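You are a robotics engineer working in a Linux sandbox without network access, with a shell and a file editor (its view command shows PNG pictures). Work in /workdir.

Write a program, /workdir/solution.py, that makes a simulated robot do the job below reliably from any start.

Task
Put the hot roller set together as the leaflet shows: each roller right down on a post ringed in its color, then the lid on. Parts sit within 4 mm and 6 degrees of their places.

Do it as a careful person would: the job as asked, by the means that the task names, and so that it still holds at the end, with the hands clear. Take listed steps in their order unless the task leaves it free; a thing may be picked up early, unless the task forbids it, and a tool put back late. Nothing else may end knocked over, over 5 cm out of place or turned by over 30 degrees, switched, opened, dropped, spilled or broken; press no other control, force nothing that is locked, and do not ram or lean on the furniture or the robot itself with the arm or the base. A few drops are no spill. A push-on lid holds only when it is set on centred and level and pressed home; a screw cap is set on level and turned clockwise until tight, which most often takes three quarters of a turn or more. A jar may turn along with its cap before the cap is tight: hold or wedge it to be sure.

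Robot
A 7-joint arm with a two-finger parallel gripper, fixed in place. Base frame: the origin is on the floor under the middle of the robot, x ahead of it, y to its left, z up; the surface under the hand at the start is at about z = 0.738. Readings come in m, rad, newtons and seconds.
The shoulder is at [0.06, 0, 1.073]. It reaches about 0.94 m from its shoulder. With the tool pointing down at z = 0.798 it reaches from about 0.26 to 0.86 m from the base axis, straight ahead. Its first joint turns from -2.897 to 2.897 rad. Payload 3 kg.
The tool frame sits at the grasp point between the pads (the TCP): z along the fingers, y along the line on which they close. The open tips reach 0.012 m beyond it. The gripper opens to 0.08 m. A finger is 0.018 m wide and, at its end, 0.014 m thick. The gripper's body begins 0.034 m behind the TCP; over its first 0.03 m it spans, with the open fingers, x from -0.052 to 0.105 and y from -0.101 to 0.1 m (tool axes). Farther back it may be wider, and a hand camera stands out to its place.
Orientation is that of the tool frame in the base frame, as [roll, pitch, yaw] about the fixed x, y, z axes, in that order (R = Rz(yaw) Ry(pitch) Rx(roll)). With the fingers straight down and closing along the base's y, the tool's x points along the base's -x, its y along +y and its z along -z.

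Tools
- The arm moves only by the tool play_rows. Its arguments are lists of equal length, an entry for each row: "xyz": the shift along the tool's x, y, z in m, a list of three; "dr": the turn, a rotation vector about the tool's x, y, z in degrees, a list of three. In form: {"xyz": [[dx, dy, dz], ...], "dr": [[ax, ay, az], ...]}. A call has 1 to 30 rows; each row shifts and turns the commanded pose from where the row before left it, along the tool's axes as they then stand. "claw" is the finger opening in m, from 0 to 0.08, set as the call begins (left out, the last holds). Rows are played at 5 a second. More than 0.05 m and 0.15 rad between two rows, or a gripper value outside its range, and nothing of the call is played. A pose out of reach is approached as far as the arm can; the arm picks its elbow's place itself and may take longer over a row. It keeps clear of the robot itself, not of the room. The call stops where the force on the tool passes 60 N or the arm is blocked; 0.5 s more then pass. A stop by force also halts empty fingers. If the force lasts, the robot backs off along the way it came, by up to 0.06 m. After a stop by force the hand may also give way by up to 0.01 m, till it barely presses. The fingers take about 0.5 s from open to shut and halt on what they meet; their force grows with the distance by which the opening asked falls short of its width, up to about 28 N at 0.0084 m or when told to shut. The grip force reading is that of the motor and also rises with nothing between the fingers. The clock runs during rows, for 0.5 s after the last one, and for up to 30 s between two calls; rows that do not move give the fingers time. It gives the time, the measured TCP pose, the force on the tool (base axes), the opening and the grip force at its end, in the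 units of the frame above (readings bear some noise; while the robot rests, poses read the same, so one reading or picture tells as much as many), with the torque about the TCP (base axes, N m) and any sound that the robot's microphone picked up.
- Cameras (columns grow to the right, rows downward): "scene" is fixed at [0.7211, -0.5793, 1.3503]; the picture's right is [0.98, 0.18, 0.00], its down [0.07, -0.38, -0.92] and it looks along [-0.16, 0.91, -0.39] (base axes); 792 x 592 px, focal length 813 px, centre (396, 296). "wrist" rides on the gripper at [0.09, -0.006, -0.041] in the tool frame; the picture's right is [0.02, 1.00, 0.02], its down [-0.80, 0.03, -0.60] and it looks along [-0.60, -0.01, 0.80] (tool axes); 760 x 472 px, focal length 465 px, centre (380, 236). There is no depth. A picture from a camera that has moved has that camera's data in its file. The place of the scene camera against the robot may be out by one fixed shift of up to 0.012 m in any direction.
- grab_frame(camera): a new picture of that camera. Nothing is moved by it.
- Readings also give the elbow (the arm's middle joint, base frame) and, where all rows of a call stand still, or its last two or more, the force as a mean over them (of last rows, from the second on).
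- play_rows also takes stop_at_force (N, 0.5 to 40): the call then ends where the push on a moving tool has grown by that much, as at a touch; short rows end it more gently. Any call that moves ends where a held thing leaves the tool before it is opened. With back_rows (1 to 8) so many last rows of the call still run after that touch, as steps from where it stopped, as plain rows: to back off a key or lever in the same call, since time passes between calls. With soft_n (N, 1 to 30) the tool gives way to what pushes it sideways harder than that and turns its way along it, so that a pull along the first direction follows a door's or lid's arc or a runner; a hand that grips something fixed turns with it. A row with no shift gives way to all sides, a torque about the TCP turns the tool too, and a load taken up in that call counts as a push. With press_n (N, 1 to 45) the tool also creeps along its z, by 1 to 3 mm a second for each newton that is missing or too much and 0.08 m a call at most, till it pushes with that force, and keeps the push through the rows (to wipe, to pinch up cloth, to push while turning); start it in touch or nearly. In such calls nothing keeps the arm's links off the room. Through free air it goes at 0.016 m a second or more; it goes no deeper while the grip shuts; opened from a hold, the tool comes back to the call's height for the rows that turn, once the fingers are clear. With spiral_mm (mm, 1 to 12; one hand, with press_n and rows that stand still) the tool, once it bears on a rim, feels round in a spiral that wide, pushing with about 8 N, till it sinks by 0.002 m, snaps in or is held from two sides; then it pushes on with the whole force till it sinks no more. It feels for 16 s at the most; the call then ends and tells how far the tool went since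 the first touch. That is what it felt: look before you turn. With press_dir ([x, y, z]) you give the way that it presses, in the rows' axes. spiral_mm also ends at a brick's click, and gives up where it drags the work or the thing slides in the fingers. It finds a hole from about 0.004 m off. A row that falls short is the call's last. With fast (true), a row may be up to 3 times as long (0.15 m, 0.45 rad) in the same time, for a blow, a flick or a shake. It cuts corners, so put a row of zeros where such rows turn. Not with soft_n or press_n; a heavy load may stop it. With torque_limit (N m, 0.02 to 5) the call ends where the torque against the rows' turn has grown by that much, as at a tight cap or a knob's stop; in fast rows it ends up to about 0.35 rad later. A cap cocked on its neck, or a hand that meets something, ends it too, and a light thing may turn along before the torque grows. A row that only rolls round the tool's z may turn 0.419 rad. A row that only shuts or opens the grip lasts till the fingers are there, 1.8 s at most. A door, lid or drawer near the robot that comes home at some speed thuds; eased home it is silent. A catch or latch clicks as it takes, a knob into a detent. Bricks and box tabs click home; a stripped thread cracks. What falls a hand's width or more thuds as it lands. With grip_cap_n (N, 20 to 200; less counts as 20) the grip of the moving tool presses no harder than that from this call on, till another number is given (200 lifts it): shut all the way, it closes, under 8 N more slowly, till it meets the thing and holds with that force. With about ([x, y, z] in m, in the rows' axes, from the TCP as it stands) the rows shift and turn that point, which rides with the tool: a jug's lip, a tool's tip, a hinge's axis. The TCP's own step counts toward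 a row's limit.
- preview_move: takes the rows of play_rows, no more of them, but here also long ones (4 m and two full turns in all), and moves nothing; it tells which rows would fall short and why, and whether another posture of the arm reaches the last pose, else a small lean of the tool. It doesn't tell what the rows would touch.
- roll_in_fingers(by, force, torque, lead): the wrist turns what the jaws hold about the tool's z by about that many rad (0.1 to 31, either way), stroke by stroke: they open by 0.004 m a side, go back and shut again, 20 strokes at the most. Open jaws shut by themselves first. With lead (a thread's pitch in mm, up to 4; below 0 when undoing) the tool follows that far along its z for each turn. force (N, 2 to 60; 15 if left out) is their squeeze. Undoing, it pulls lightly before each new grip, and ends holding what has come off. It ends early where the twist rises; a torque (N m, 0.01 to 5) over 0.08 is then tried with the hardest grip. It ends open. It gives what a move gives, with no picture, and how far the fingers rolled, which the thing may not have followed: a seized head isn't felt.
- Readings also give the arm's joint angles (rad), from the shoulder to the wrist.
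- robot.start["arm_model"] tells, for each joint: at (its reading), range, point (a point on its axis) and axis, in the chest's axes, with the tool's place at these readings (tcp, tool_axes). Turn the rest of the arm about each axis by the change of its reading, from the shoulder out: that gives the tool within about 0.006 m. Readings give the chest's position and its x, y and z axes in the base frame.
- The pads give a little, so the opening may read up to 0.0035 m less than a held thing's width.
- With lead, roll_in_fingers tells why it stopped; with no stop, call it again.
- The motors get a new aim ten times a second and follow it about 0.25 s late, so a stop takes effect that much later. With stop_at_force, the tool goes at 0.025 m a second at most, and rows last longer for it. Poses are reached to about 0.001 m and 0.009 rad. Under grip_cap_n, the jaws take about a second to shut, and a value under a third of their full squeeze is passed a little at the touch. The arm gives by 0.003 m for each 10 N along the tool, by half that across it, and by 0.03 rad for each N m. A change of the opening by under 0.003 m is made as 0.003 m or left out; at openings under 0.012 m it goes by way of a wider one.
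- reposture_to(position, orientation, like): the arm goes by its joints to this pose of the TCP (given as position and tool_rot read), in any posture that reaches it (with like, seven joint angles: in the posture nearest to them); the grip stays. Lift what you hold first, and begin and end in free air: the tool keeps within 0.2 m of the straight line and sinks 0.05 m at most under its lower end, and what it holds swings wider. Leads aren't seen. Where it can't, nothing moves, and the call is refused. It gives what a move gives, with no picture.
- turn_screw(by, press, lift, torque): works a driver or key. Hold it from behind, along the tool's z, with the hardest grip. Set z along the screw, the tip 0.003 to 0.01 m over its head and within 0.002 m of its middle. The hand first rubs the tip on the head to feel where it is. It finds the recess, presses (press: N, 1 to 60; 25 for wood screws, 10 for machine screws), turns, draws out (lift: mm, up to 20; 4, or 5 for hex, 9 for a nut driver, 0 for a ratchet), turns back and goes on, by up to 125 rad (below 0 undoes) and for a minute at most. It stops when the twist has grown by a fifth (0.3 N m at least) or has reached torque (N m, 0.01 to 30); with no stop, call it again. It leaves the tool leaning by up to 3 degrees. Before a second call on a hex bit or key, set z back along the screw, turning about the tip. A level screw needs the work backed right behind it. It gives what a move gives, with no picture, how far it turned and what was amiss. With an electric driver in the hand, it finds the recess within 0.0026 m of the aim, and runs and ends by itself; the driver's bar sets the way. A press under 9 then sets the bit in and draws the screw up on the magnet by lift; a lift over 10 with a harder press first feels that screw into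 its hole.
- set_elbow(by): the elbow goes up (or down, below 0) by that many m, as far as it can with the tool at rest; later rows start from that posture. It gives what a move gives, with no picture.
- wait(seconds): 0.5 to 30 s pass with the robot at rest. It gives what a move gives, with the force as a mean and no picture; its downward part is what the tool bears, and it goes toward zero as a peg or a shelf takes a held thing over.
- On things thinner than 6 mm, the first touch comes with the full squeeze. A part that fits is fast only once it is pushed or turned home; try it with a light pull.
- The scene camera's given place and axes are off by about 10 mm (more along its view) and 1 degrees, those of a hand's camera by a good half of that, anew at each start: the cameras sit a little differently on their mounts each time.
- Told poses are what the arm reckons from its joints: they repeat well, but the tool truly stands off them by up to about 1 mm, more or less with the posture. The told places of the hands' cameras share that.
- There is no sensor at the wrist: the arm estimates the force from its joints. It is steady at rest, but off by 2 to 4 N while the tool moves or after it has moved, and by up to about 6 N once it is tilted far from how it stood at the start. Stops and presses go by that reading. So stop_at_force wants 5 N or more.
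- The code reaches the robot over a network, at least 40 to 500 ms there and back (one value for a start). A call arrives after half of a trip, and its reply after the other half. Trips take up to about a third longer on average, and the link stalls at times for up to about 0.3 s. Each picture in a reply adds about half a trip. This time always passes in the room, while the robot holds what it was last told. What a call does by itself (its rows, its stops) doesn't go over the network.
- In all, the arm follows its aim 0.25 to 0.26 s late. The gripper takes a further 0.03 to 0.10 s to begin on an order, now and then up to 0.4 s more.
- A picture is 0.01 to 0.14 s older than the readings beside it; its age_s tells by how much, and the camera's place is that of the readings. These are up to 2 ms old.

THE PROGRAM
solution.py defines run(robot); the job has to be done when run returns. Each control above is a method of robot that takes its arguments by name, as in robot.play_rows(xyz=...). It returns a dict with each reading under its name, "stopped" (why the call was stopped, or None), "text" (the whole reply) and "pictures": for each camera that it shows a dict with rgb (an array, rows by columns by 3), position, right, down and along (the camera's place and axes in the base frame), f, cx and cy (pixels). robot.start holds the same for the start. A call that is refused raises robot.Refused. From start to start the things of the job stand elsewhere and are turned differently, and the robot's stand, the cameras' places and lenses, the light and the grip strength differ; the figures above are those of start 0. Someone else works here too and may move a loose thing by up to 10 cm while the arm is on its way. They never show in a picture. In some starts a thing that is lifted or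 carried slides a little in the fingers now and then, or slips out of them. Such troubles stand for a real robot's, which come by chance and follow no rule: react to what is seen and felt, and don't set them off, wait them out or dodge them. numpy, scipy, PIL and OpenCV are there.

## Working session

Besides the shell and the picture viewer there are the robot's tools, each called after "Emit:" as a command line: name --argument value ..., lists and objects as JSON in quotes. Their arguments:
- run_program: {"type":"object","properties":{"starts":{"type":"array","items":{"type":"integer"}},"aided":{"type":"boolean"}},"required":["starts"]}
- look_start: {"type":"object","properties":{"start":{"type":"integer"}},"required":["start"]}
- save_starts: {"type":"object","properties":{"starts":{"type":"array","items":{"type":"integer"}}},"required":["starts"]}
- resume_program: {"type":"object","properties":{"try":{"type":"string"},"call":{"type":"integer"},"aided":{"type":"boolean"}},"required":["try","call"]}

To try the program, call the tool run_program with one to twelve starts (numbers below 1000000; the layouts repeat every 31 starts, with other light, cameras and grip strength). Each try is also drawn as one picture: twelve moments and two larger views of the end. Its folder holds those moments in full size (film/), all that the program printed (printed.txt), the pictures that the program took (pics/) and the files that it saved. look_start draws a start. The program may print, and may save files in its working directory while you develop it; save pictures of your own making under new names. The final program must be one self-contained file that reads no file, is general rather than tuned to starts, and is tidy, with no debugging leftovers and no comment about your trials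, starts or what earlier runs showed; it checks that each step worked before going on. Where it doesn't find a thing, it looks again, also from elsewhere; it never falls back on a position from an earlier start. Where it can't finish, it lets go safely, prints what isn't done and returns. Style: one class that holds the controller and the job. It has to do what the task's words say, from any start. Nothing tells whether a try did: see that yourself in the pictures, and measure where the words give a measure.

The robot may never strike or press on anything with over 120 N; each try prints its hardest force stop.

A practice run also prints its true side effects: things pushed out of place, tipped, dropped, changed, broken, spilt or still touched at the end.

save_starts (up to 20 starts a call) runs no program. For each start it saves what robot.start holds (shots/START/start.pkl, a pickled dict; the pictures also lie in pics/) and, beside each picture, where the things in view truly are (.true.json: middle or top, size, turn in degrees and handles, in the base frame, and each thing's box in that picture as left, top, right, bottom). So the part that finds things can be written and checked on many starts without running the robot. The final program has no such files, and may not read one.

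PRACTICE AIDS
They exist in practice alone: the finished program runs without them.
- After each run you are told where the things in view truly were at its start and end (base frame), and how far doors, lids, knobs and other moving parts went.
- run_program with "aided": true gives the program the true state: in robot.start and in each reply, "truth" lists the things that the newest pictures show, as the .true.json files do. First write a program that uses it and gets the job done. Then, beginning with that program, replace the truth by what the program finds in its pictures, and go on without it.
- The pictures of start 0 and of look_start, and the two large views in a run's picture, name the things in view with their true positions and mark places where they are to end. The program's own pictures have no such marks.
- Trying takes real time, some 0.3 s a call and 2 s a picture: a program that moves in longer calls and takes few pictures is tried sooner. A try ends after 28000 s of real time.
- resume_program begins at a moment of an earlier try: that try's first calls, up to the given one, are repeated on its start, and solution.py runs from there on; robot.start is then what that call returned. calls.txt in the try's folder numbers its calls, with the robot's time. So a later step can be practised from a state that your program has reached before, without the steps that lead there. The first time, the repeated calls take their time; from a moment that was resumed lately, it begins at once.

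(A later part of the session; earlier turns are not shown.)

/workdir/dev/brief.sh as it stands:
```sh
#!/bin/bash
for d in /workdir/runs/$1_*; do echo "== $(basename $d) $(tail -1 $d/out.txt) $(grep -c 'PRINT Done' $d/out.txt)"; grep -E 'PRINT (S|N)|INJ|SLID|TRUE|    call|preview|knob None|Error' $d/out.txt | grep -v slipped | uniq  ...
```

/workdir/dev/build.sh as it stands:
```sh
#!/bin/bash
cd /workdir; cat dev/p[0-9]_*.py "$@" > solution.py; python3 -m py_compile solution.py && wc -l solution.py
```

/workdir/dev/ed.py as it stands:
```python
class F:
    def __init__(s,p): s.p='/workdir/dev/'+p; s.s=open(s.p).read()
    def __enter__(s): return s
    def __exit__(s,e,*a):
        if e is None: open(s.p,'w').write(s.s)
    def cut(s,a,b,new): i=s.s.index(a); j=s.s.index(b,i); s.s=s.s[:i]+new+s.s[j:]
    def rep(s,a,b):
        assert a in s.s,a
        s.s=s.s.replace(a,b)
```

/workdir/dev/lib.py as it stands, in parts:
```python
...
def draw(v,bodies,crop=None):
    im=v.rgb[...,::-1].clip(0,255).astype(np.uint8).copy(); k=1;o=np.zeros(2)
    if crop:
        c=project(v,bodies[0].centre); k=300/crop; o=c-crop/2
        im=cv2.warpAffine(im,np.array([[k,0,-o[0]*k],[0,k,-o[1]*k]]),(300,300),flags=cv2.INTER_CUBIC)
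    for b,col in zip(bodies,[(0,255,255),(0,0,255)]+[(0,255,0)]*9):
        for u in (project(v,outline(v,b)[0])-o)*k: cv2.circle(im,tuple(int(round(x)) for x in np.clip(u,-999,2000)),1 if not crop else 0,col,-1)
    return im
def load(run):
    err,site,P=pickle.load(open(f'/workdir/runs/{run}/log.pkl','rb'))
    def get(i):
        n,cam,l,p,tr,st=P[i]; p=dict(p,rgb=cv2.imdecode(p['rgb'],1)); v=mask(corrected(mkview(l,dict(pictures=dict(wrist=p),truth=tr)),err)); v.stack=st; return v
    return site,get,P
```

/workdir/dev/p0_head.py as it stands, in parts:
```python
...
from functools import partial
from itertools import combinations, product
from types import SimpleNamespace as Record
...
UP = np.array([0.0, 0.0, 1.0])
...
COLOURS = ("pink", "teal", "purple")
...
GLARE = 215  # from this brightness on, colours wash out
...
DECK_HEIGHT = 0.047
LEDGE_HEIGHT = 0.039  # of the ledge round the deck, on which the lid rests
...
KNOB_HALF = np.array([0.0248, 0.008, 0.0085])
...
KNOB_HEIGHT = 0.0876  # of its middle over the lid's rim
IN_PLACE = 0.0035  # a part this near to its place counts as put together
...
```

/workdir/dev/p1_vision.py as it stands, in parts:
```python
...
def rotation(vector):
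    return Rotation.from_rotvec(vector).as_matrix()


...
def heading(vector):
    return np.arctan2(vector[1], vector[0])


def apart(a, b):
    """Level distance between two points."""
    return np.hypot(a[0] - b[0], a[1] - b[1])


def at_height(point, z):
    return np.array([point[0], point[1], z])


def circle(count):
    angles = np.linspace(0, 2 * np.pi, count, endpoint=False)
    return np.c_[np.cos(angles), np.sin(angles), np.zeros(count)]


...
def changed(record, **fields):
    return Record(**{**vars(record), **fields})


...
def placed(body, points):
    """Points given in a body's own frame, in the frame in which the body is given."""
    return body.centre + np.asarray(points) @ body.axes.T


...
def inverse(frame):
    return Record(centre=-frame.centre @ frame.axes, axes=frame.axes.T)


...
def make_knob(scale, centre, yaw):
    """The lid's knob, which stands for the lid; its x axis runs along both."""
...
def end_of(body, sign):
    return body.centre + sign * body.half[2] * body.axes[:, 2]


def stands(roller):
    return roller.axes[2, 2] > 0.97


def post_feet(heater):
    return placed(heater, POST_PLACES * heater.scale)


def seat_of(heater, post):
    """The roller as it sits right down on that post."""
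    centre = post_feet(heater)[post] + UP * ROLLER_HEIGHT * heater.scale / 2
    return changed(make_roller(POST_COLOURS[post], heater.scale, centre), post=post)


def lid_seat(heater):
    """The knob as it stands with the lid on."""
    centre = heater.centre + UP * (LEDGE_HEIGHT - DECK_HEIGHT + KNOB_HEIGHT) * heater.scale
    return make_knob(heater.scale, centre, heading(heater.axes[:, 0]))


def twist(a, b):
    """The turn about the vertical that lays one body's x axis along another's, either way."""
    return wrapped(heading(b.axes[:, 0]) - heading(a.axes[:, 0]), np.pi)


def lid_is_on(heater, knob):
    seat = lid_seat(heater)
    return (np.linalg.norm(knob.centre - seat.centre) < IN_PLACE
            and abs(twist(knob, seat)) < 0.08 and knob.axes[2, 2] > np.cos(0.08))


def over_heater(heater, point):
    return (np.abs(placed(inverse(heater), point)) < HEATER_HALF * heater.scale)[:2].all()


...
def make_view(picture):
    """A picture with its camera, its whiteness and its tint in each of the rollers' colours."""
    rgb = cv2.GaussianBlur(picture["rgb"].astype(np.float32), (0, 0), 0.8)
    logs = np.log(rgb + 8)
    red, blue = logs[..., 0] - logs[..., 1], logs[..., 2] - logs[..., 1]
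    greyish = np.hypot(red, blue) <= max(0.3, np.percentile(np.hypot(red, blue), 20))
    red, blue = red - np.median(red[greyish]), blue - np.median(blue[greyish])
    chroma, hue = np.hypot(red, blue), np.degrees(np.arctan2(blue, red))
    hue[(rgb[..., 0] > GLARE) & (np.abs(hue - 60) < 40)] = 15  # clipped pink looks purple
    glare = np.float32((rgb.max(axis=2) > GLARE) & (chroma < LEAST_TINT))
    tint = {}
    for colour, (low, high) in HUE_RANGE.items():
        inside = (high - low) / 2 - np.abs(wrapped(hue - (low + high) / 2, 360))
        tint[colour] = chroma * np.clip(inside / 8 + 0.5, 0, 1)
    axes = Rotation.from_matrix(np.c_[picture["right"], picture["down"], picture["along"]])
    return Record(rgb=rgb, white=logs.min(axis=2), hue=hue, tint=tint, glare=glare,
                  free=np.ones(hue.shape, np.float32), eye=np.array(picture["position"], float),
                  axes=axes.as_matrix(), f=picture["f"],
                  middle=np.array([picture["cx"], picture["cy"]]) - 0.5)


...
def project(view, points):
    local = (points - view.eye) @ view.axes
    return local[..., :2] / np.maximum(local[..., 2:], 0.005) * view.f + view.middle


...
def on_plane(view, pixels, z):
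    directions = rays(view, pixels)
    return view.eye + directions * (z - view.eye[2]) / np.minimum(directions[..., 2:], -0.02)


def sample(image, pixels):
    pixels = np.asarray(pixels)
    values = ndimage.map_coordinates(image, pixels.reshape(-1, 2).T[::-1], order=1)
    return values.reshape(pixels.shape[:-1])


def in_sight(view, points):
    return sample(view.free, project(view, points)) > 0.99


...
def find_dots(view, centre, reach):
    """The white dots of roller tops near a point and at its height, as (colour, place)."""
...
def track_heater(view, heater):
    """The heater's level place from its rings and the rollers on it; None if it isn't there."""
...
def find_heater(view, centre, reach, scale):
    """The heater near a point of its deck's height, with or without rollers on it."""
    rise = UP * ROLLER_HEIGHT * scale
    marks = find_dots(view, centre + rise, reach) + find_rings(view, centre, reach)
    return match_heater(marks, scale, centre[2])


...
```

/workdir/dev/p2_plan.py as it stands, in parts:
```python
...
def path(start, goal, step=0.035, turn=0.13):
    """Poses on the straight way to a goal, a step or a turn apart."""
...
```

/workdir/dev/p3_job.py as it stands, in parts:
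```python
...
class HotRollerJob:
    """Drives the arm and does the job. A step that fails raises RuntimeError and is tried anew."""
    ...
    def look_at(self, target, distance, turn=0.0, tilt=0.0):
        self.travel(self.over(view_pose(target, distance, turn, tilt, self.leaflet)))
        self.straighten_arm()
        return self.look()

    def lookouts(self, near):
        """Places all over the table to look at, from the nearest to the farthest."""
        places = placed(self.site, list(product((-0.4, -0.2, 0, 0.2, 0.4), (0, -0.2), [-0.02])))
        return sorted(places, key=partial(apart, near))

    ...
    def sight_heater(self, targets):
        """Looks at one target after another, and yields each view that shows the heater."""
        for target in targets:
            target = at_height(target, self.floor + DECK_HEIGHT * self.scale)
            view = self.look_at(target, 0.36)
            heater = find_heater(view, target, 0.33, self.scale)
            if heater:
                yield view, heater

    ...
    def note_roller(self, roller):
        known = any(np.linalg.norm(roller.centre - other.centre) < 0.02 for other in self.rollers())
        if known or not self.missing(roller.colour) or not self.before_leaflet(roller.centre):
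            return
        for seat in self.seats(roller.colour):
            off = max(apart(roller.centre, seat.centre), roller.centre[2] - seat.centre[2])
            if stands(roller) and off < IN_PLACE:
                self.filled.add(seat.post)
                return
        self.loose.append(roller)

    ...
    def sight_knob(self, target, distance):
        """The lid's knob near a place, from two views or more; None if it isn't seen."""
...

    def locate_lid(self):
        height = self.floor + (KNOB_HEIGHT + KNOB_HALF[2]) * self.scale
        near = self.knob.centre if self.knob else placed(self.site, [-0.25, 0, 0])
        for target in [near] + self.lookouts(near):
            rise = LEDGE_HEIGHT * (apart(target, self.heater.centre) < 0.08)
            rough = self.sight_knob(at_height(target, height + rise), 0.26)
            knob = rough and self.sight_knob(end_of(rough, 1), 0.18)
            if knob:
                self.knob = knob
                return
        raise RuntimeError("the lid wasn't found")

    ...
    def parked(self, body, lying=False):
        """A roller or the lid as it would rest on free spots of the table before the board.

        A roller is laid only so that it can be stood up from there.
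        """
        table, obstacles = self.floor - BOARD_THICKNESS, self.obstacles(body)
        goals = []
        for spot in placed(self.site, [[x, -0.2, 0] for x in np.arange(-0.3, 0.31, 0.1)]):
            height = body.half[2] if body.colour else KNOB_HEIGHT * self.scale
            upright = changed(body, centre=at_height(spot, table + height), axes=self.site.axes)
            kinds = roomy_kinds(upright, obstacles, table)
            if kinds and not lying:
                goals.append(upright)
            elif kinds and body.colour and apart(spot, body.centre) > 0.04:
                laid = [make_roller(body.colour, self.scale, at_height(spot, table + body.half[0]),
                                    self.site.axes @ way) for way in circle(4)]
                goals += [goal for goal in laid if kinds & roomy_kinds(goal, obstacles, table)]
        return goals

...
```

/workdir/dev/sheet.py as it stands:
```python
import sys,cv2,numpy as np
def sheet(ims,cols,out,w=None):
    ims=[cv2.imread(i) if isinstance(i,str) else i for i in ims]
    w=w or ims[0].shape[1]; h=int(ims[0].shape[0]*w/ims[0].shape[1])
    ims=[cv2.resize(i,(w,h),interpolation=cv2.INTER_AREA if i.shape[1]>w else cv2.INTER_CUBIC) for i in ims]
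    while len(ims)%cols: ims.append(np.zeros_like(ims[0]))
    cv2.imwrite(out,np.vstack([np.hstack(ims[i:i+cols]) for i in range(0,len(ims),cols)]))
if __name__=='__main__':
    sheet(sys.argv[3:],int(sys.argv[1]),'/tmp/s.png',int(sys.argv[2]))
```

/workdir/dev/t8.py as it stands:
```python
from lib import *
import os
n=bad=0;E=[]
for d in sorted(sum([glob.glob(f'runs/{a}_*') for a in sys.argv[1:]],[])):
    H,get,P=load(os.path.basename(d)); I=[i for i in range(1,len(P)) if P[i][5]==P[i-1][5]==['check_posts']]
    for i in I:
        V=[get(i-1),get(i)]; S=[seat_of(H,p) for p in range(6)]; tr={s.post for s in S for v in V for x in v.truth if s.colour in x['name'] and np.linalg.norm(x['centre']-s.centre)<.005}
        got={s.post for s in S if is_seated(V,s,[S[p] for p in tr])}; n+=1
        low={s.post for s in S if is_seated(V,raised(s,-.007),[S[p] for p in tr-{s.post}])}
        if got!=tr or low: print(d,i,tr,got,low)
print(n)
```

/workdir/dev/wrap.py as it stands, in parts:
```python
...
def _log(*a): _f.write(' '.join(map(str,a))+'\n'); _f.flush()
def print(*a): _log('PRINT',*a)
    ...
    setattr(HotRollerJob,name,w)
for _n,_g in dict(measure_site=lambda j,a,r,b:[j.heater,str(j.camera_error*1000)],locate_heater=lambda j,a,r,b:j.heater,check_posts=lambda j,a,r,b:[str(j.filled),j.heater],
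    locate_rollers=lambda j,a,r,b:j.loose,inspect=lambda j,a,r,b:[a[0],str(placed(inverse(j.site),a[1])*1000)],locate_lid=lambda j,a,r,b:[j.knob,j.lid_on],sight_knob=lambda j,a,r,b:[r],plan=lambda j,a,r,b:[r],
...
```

View /tmp/s.png

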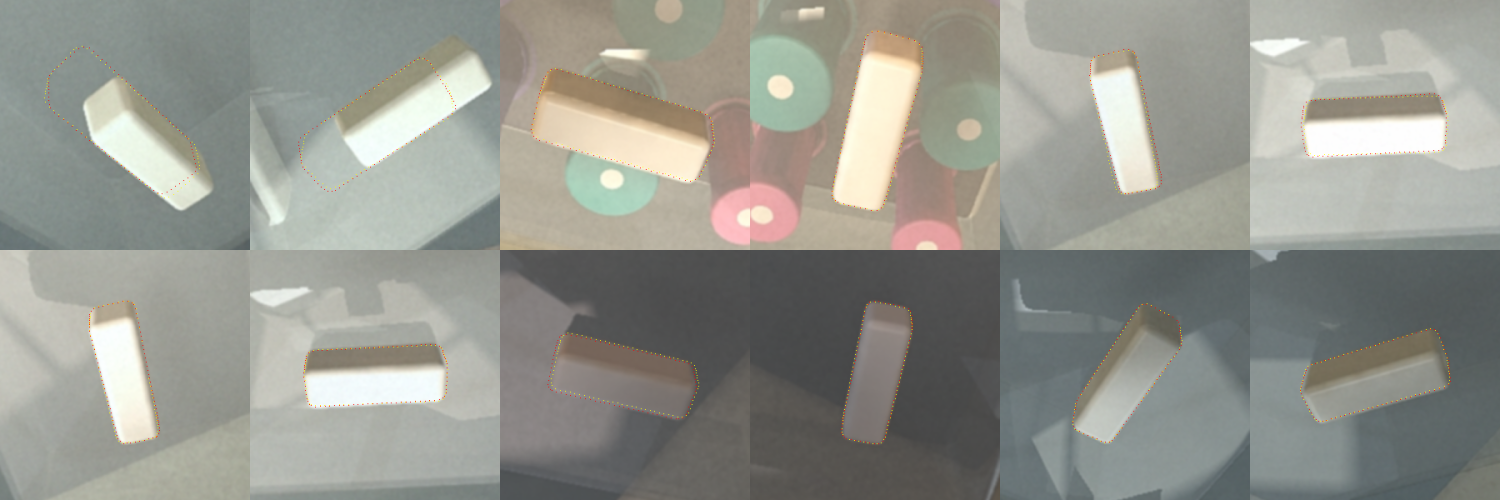

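```bash
cd /workdir && cat > /tmp/e.py <<'E'
import sys; sys.path.insert(0,'dev')
from ed import F
with F('p1_vision.py') as f:
    f.cut('def lid_is_on(','def over_heater(','''def in_place(body, seat):
    return max(apart(body.centre, seat.centre), body.centre[2] - seat.centre[2]) < IN_PLACE


def lid_is_on(heater, knob):
    return in_place(knob, lid_seat(heater)) and abs(twist(knob, heater)) < 0.08


''')
with F('p3_job.py') as f:
    f.rep('''            off = max(apart(roller.centre, seat.centre), roller.centre[2] - seat.centre[2])
            if stands(roller) and off < IN_PLACE:
''','''            if stands(roller) and in_place(roller, seat):
''')
    f.rep('for way in circle(4)]','for way in circle(4)[:3]]')
    f.cut('    def locate_lid(','    # ---','''    def knob_level(self, place):
        """The knob's height when the lid rests flat at a place, on the board or on the heater."""
        rise = LEDGE_HEIGHT * (apart(place, self.heater.centre) < 0.08)
        return self.floor + (KNOB_HEIGHT + rise) * self.scale

    def locate_lid(self):
        near = self.knob.centre if self.knob else placed(self.site, [-0.25, 0, 0])
        for target in [near] + self.lookouts(near):
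            rough = self.sight_knob(at_height(target, self.knob_level(target) + KNOB_HALF[2]), 0.26)
            knob = rough and self.sight_knob(end_of(rough, 1), 0.18)
            if knob:
                if knob.centre[2] < self.knob_level(knob.centre) + 0.003:  # too low to be tilted
                    knob = make_knob(self.scale, knob.centre, heading(knob.axes[:, 0]))
                self.knob = knob
                return
        raise RuntimeError("the lid wasn't found")

''')
E
python3 /tmp/e.py; cat > dev/inj2.py <<'E'
_rng=None; _left=2
def INJECT(s,k):
    global _rng,_left
    if _rng is None: _rng=np.random.default_rng(int(s.start['position'][0]*1e4+s.start['position'][2]*1e7))
def _shift(b):
    return changed(b,centre=b.centre+circle(36)[_rng.integers(36)]*_rng.choice([.006,.015,.03,.05,.06,.08]),axes=rotation(UP*_rng.normal(0,.15))@b.axes)
_pk0=HotRollerJob.pick
def _pick(j,g):
    _pk0(j,g)
    if _rng.random()<.5 or not g.body.colour:
        h=_shift(j.heater); _log('INJ heater',(h.centre-j.heater.centre)*1000); j.heater=h
HotRollerJob.pick=_pick
_cp0=HotRollerJob.check_posts
def _cp(j):
    if _rng.random()<.4:
        h=_shift(j.heater); _log('INJ heater cp',(h.centre-j.heater.centre)*1000); j.heater=h
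    _cp0(j)
HotRollerJob.check_posts=_cp
_ml0=HotRollerJob.move_lid
def _ml(j):
    global _left
    if _left:
        _left-=1; h=_shift(j.knob); _log('INJ lid',(h.centre-j.knob.centre)*1000); j.knob=h
    _ml0(j)
HotRollerJob.move_lid=_ml
E
dev/build.sh dev/wrap.py dev/inj2.py
```

```text
1488 solution.py
```

Emit:
run_program --starts '[123,124,125,126]' --aided true

```text
start 123: the program ran to its end; ended at 511 s after 261 calls; force stops 0; side effects: none; picture: runs/018_start123/film.png
truly, at the start (base frame, m): small pink roller middle [0.429, 0.424, 0.772], turned 59.0 degrees; small pink roller middle [0.591, 0.455, 0.772], turned -9.0 degrees; medium teal roller middle [0.666, 0.501, 0.772], turned -5.0 degrees; medium teal roller middle [0.467, 0.545, 0.772], turned 161.0 degrees; large purple roller middle [0.505, 0.381, 0.772], turned -146.0 degrees; large purple roller middle [0.571, 0.582, 0.772], turned 167.0 degrees; heater lid middle [0.202, 0.793, 0.789], turned -34.0 degrees; roller heater middle [0.39, 0.637, 0.787], turned -45.0 degrees; roller board middle [0.397, 0.644, 0.74], turned -45.0 degrees
truly, at the end (base frame, m): small pink roller middle [0.331, 0.654, 0.817], turned 135.0 degrees; small pink roller middle [0.371, 0.695, 0.817], turned 42.0 degrees; medium teal roller middle [0.407, 0.661, 0.817], turned 88.0 degrees; medium teal roller middle [0.366, 0.62, 0.817], turned 103.0 degrees; large purple roller middle [0.406, 0.58, 0.817], turned -103.0 degrees; large purple roller middle [0.447, 0.622, 0.817], turned -134.0 degrees; heater lid middle [0.39, 0.637, 0.827], turned -44.0 degrees; roller heater middle [0.39, 0.637, 0.787], turned -45.0 degrees; roller board middle [0.397, 0.644, 0.74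], turned -45.0 degrees; roller leaflet middle [0.588, 0.842, 0.869], turned -45.0 degrees

start 124: the program ran to its end; ended at 482 s after 303 calls; force stops 0; side effects: none; picture: runs/018_start124/film.png
truly, at the start (base frame, m): small pink roller middle [0.575, 0.35, 0.774], turned 100.0 degrees; small pink roller middle [0.734, 0.3, 0.774], turned 140.0 degrees; medium teal roller middle [0.755, 0.378, 0.774], turned -129.0 degrees; medium teal roller middle [0.637, 0.391, 0.774], turned 152.0 degrees; large purple roller middle [0.621, 0.26, 0.774], turned -164.0 degrees; large purple roller middle [0.712, 0.468, 0.774], turned -56.0 degrees; heater lid middle [0.352, 0.743, 0.791], turned -128.0 degrees; roller heater middle [0.513, 0.533, 0.789], turned -48.0 degrees; roller board middle [0.52, 0.539, 0.741], turned -48.0 degrees
truly, at the end (base frame, m): small pink roller middle [0.454, 0.555, 0.82], turned 149.0 degrees; small pink roller middle [0.498, 0.594, 0.82], turned 157.0 degrees; medium teal roller middle [0.531, 0.558, 0.82], turned -83.0 degrees; medium teal roller middle [0.487, 0.519, 0.82], turned -163.0 degrees; large purple roller middle [0.525, 0.476, 0.82], turned 165.0 degrees; large purple roller middle [0.569, 0.515, 0.82], turned 94.0 degrees; heater lid middle [0.513, 0.533, 0.83], turned 132.0 degrees; roller heater middle [0.513, 0.534, 0.789], turned -48.0 degrees; roller board middle [0.52, 0.539, 0.741], turned -48.0 degrees; roller leaflet middle [0.722, 0.723, 0.871], turned -48.0 degrees

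start 125: the program ran to its end; ended at 545 s after 305 calls; force stops 0; side effects: none; picture: runs/018_start125/film.png
truly, at the start (base frame, m): small pink roller middle [0.558, 0.359, 0.779], turned 38.0 degrees; small pink roller middle [0.696, 0.324, 0.779], turned -178.0 degrees; medium teal roller middle [0.791, 0.342, 0.779], turned -110.0 degrees; medium teal roller middle [0.615, 0.448, 0.779], turned -70.0 degrees; large purple roller middle [0.634, 0.268, 0.779], turned 97.0 degrees; large purple roller middle [0.668, 0.47, 0.779], turned -167.0 degrees; heater lid middle [0.319, 0.671, 0.796], turned 32.0 degrees
truly, at the end (base frame, m): small pink roller middle [0.434, 0.528, 0.824], turned 39.0 degrees; small pink roller middle [0.477, 0.568, 0.824], turned 152.0 degrees; medium teal roller middle [0.511, 0.533, 0.824], turned -49.0 degrees; medium teal roller middle [0.468, 0.493, 0.824], turned -145.0 degrees; large purple roller middle [0.507, 0.452, 0.824], turned 69.0 degrees; large purple roller middle [0.549, 0.492, 0.824], turned -123.0 degrees; heater lid middle [0.493, 0.51, 0.833], turned 134.0 degrees; roller heater middle [0.493, 0.509, 0.793], turned -46.0 degrees; roller board middle [0.5, 0.515, 0.746], turned -46.0 degrees; roller leaflet middle [0.718, 0.689, 0.875], turned -46.0 degrees

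start 126: the program ran to its end; ended at 372 s after 227 calls; force stops 0; side effects: none; picture: runs/018_start126/film.png
truly, at the start (base frame, m): small pink roller middle [0.534, 0.394, 0.78], turned -160.0 degrees; small pink roller middle [0.72, 0.381, 0.78], turned 93.0 degrees; medium teal roller middle [0.795, 0.43, 0.78], turned 63.0 degrees; medium teal roller middle [0.638, 0.422, 0.78], turned -122.0 degrees; large purple roller middle [0.663, 0.289, 0.78], turned 41.0 degrees; large purple roller middle [0.684, 0.514, 0.78], turned 171.0 degrees; heater lid middle [0.285, 0.681, 0.797], turned -157.0 degrees
truly, at the end (base frame, m): small pink roller middle [0.424, 0.57, 0.826], turned -131.0 degrees; small pink roller middle [0.465, 0.615, 0.826], turned 135.0 degrees; medium teal roller middle [0.462, 0.536, 0.826], turned 93.0 degrees; medium teal roller middle [0.502, 0.581, 0.826], turned -165.0 degrees; large purple roller middle [0.505, 0.498, 0.826], turned 12.0 degrees; large purple roller middle [0.545, 0.542, 0.826], turned -144.0 degrees; heater lid middle [0.488, 0.555, 0.836], turned -42.0 degrees; roller heater middle [0.486, 0.555, 0.795], turned -42.0 degrees; roller board middle [0.492, 0.562, 0.746], turned -42.0 degrees; roller leaflet middle [0.692, 0.739, 0.876], turned -39.0 degrees
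```

```bash
cd /workdir && dev/brief.sh 018 24 | cut -c1-140
```

```text
== 018_start123 cpu 22 time 510 calls 261 pics 88 1
INJ heater [ 0. 60.  0.]
INJ heater [-5.1 14.1  0. ]
48/p16 t91 check_hold SLID [-0.1 -0.   2.9] [ 0.1 -0.   0. ] TRUE [ 0.1 -1.2  2.7] tilt 0
INJ heater [-10.4  59.1   0. ]
PRINT Setback: its place is out of reach.
INJ heater cp [-75.2 -27.4   0. ]
INJ heater [10.3 28.2  0. ]
INJ heater cp [  0. -60.   0.]
INJ heater [ 47.  -17.1   0. ]
INJ heater [40.  69.3  0. ]
INJ heater cp [75.2 27.4  0. ]
INJ lid [5.2 3.  0. ]
PRINT Setback: it is no longer where it was seen.
INJ lid [ 61.3 -51.4   0. ]
PRINT Setback: it is no longer where it was seen.
INJ heater [-25.   43.3   0. ]
== 018_start124 cpu 27 time 482 calls 303 pics 107 1
INJ heater cp [ 30. -52.   0.]
INJ heater cp [-13.   -7.5   0. ]
INJ heater [26. 15.  0.]
98/p36 t158 check_hold  TRUE [-2.6  0.9  0.5] tilt 2
INJ heater cp [-23.  -19.3   0. ]
INJ heater [56.4 20.5  0. ]
INJ heater cp [-75.2 -27.4   0. ]
INJ heater [-59.1 -10.4   0. ]
INJ lid [ 75.2 -27.4   0. ]
PRINT Setback: it is no longer where it was seen.
INJ lid [-2.6 14.8  0. ]
PRINT Setback: the hand met something on its way down.
INJ heater cp [43.3 25.   0. ]
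INJ heater [-27.4 -75.2   0. ]
== 018_start125 cpu 28 time 545 calls 305 pics 111 1
INJ heater [ 38.6 -46.    0. ]
INJ heater cp [-5.6  2.1  0. ]
INJ heater cp [-2.6 14.8  0. ]
INJ heater cp [-25.   43.3   0. ]
INJ heater [ 5.2 -3.   0. ]
PRINT Setback: it is no longer where it was seen.
INJ heater [  2.6 -14.8   0. ]
INJ heater cp [ -8.7 -49.2   0. ]
PRINT Setback: the heater wasn't found again.
INJ heater cp [3.  5.2 0. ]
INJ lid [-5.2  3.   0. ]
PRINT Setback: it is no longer where it was seen.
INJ lid [ 26. -15.   0.]
PRINT Setback: it is no longer where it was seen.
INJ heater [3.9 4.6 0. ]
== 018_start126 cpu 18 time 372 calls 227 pics 75 1
INJ heater [-20.5  56.4   0. ]
INJ heater cp [-10.4 -59.1   0. ]
INJ heater cp [5.2 3.  0. ]
INJ heater cp [ 0. 60.  0.]
INJ lid [-10.3 -28.2   0. ]
PRINT Setback: it is no longer where it was seen.
INJ heater cp [13.   7.5  0. ]
INJ lid [13.9 78.8  0. ]
PRINT Setback: it is no longer where it was seen.
INJ heater cp [-61.3 -51.4   0. ]
INJ heater [  9.6 -11.5   0. ]
```

```bash
cd /workdir && grep -B5 -A4 'found again' runs/018_start125/out.txt | cut -c1-200; grep -B5 -A1 'met some' runs/018_start124/out.txt | cut -c1-200; cat > /tmp/a.py <<'E'
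import sys,os; sys.path.insert(0,'dev')
from lib import *
for d in sorted(glob.glob('runs/018_*')):
  H,get,P=load(os.path.basename(d)); o=[]
  for i,p in enumerate(P):
    if 'locate_heater' in p[5]:
        v=get(i); h=find_heater(v,on_plane(v,v.middle,H.centre[2]),.33,H.scale); t=h and track_heater(v,changed(h,scale=H.scale))
        o.append('%d:%s/%s'%(i,h and '%.0f'%(abs(post_feet(h)-post_feet(H)).max()*1000),t and '%.0f'%(abs(post_feet(t)-post_feet(H)).max()*1000)))
  print(d,*o)
E
python3 /tmp/a.py
```

```text
161/p51 t282 pick [ 0.8 -0.  13.9]; 35.0
INJ heater [  2.6 -14.8   0. ]
172/p56 t298 locate_heater heater [493.5 508.8 793.6] yaw -46.6 s 0.974
175/p56 t306 lower -0.7; [0.8, -1.7, 5.0]
INJ heater cp [ -8.7 -49.2   0. ]
PRINT Setback: the heater wasn't found again.
INJ heater cp [3.  5.2 0. ]
219/p76 t385 locate_heater heater [493.1 509.4 793.6] yaw -46.5 s 0.974
221/p77 t388 check_posts {0, 1, 2, 3, 4, 5}; heater [493.1 509.4 793.6] yaw -46.5 s 0.974
225/p79 t397 sight_knob knob [-237.5  -12.3   85.3] yaw 79.0
241/p83 t381 sight_knob knob [-264.4   22.9   86.4] yaw -79.3
241/p83 t381 locate_lid knob [-264.4   22.9   86.4] yaw -79.3; False
INJ lid [-2.6 14.8  0. ]
243/p83 t381 plan grip k-10 [-276.9   29.9   93.7] lean [ -0. -10.] psi -16 cost 0.05; grip k-10 [  0.3   0.2 131.6] lean [  0. -10.] psi 82 cost 0.16
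246/p84 t387 lower 16.2; [0.3, -0.8, 1.8]
PRINT Setback: the hand met something on its way down.
INJ heater cp [43.3 25.   0. ]
runs/018_start123 10:0/0 11:1/0 17:0/0 18:0/0 25:0/0 26:0/0 35:0/0 36:0/0 43:0/0 44:0/0 49:1/0 50:0/0 56:0/0 57:0/0 59:1/1 60:1/1 82:1/0 83:1/1
runs/018_start124 6:1/0 7:0/0 37:0/0 38:0/0 40:1/1 41:1/1 51:1/1 52:1/1 59:None/None 60:None/None 61:2/2 62:2/2 67:None/None 68:None/None 69:2/2 70:None/None 86:2/1 87:1/1 95:None/None 96:None/None 97:1/1 98:None/None 99:1/1
runs/018_start125 14:0/0 15:0/0 22:1/0 23:1/0 29:2/0 30:None/None 53:None/None 54:None/None 55:1/0 56:None/None 58:None/None 59:None/None 60:None/None 61:None/None 62:None/None 63:None/None 64:None/None 65:None/None 66:None/None 67:None/None 68:None/None 69:None/None 70:None/None 71:None/None 73:None/None 74:None/None 75:1/1 76:None/None 98:None/None 99:None/None 100:None/None 101:None/None 102:None/None 103:1/1 104:None/None 105:None/None 106:None/None
runs/018_start126 10:0/0 11:1/0 13:1/0 14:0/0 25:1/0 26:1/0 32:1/0 33:1/0 51:1/1 52:1/1 60:1/0 61:2/1 69:1/1 70:1/1
```

```bash
cd /workdir && cat > /tmp/a.py <<'E'
import sys,os; sys.path.insert(0,'dev')
from lib import *
ims=[]
for d,I in (('018_start125',(58,76)),('018_start124',(59,98))):
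  H,get,P=load(d)
  for i in I:
        v=get(i); c=on_plane(v,v.middle,H.centre[2]); D=find_dots(v,c+UP*.062*H.scale,.33)
        print([(k,(placed(inverse(H),p)[:2]*1000).round()) for k,p in D]); ims.append(draw(v,[seat_of(H,2)],260))
sheet(ims,4,'/tmp/s.png',350)
E
python3 /tmp/a.py
```

```text
[('purple', array([ 35., 197.])), ('purple', array([ 24., 166.])), ('teal', array([ -4., 195.])), ('pink', array([50., 29.])), ('teal', array([ -3., 180.])), ('pink', array([ 50., -29.])), ('teal', array([ 19., -61.]))]
[('purple', array([ 50., -29.])), ('purple', array([50., 29.])), ('teal', array([ -7., -28.])), ('pink', array([-28., -36.]))]
[('purple', array([155.,  47.])), ('purple', array([130., 102.])), ('purple', array([147., 173.])), ('purple', array([ 50., -30.])), ('teal', array([-31., 185.])), ('teal', array([-31., 169.])), ('teal', array([-8., 29.]))]
[('purple', array([50., 29.]))]
```

View /tmp/s.png

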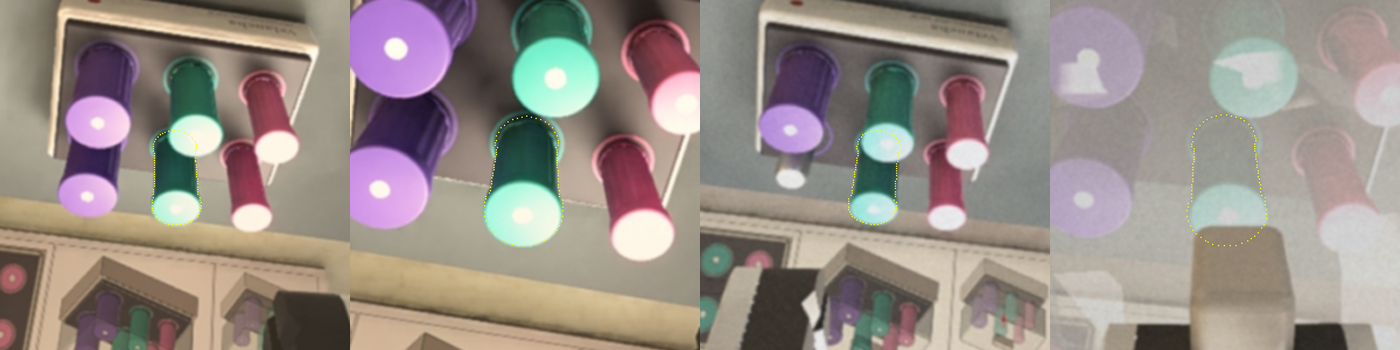

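```bash
cd /workdir && grep -c locate_heater runs/01[2367]*/out.txt | grep -v ':0'; cat > /tmp/a.py <<'E'
import sys,os; sys.path.insert(0,'dev')
import lib
from lib import *
lib.GLARE=999
A={c:[] for c in COLOURS};S={c:[] for c in COLOURS}
for d in sorted(glob.glob('runs/01[2378]_*')+glob.glob('runs/008_*')):
    site,get,P=load(os.path.basename(d))
    for i in range(1,min(len(P),80),2):
        if P[i][1]!='wrist' or 'put_on_heater' in P[i][5]: continue
        v=get(i); L=[t for t in v.truth if 'lid' in t['name']]
        if L and apart(L[0]['centre'],site.centre)<.1: continue
        for t in v.truth or []:
            for c in COLOURS:
                if c in t['name'] and t['tilt']<3:
                    f=np.array(t['centre'])+UP*.031*site.scale+circle(16)*.008
                    if in_sight(v,f).all():
                        p=project(v,f); A[c].append([*np.median([sample(v.rgb[...,k],p) for k in range(3)],axis=1),np.median(sample(v.hue,p)),np.median(sum(sample(x,p) for x in v.tint.values()))])
pickle.dump(A,open('/tmp/A.pkl','wb'))
for c in('pink','purple'):
    a=np.array(A[c])
    for lo,hi in((0,170),(170,200),(200,215),(215,230),(230,256)):
        b=a[(a[:,0]>=lo)&(a[:,0]<hi)&(a[:,4]>.1)]
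        if len(b): print(c,lo,len(b),np.percentile(b[:,3],[0,1,5,50,95,99,100]),np.percentile(b[:,4]*100,[1,50]))
E
python3 /tmp/a.py
```

```text
runs/012_start105/out.txt:1
runs/013_start113/out.txt:1
runs/017_start26/out.txt:1
pink 0 24 [ 9.9 10.8 14.  21.8 31.5 34.3 34.8] [48.9 62. ]
pink 170 65 [14.5 15.  15.8 26.6 33.9 35.1 36.3] [31.8 55.7]
pink 200 87 [13.8 13.9 14.8 26.9 35.7 63.4 65.4] [24.4 50.2]
pink 215 162 [14.4 15.  20.  30.8 77.8 87.5 87.9] [11.2 44.8]
pink 230 550 [14.8 20.3 24.  36.4 71.4 87.1 92. ] [12.3 30.8]
purple 0 734 [54.3 58.6 61.6 67.3 73.4 75.8 79.5] [42.8 63.9]
purple 170 66 [60.4 60.7 62.2 69.  76.  82.4 83. ] [35.1 55. ]
purple 200 11 [62.4 62.5 62.9 66.1 79.4 82.4 83.2] [34.7 48. ]
purple 215 2 [63.1 63.1 63.2 64.9 66.5 66.6 66.7] [48.1 55. ]
purple 230 5 [63.6 63.7 63.7 66.4 68.  68.  68.1] [29.4 31.4]
```

```bash
cd /workdir && grep -h -B2 locate_heater runs/012_start105/out.txt runs/013_start113/out.txt runs/017_start26/out.txt | cut -c1-120; python3 - <<'E'
import pickle,numpy as np
np.set_printoptions(precision=2,suppress=True,linewidth=200)
A=pickle.load(open('/tmp/A.pkl','rb')); a=np.array(A['pink'])
for lo,hi in((39,45),(45,50),(50,55),(55,60),(60,100)):
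    b=a[(a[:,3]>lo)&(a[:,3]<hi)&(a[:,4]>.1)]; print(lo,len(b),np.percentile(b[:,4],[0,50,95,100]),b[:,0].min())
E
```

```text
89/p30 t166 lower -0.4; [-1.4, 0.6, -1.7]
90/p30 t168 pick [13.  -0.  18.3]; 30.8
98/p33 t185 locate_heater heater [680.3  53.3 799.8] yaw -88.4 s 1.001
--
128/p45 t264 lower 0.6; [-0.2, -0.6, 2.6]
129/p45 t265 pick [12.4  0.  19.3]; 30.9
139/p49 t286 locate_heater heater [639.8 138.  789.8] yaw -83.1 s 1.008
--
221/p82 t366 lower 0.1; [-0.8, 0.5, 1.8]
222/p82 t367 pick [7.6 0.  8.4]; 23.2
230/p85 t385 locate_heater heater [497.  477.4 798.4] yaw -45.3 s 1.019
39 86 [0.13 0.27 0.35 0.39] 216.4053
45 52 [0.14 0.27 0.36 0.39] 220.4386
50 30 [0.12 0.26 0.33 0.39] 216.54773
55 21 [0.1  0.18 0.28 0.29] 225.43289
60 76 [0.1  0.16 0.24 0.28] 207.06679
```

```bash
cd /workdir && cat > /tmp/e.py <<'E'
import sys; sys.path.insert(0,'dev')
from ed import F
with F('p1_vision.py') as f:
    f.rep('''    hue[(rgb[..., 0] > GLARE) & (np.abs(hue - 60) < 40)] = 15  # clipped pink looks purple
''','''    bluest_pink = np.where(chroma < 0.26, 100, 57)  # pink looks purple where its red is clipped
    hue[(rgb[..., 0] > GLARE) & (hue > 20) & (hue < bluest_pink)] = 20
''')
with F('p3_job.py') as f:
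    f.rep('''        for target in targets:
            target = at_height(target, self.floor + DECK_HEIGHT * self.scale)
            view = self.look_at(target, 0.36)
''','''        for target, turn in zip(targets[:1] * 2 + targets, cycle((0.0, 1.2, -1.2))):
            target = at_height(target, self.floor + DECK_HEIGHT * self.scale)
            view = self.look_at(target, 0.36, turn)
''')
    f.rep('''        """Looks at one target after another, and yields each view that shows the heater."""''','''        """Looks at the targets, at the first from three sides; yields the views of the heater."""''')
with F('p0_head.py') as f:
    f.rep('import combinations, product','import cycle, product')
E
python3 /tmp/e.py; grep -n combinations dev/p*.py; python3 dev/t10.py 012 013 017 018; python3 dev/t8.py 013 017 | tail -5; python3 dev/t8.py 012 | tail -5
```

```text
runs/012_start100 {'pink': [7]} FP []
runs/012_start104 {'pink': [7, 8], 'teal': [13]} FP []
runs/013_start104 {'pink': [7, 8]} FP []
runs/013_start113 {'pink': [7, 8]} FP []
runs/018_start125 {'pink': [7, 8], 'teal': [8]} FP []
873 11 [0.8 0.7 1. ] [4.  3.1 3.6]
187
198
```

```bash
cd /workdir && dev/build.sh dev/wrap.py
```

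```text
1464 solution.py
```

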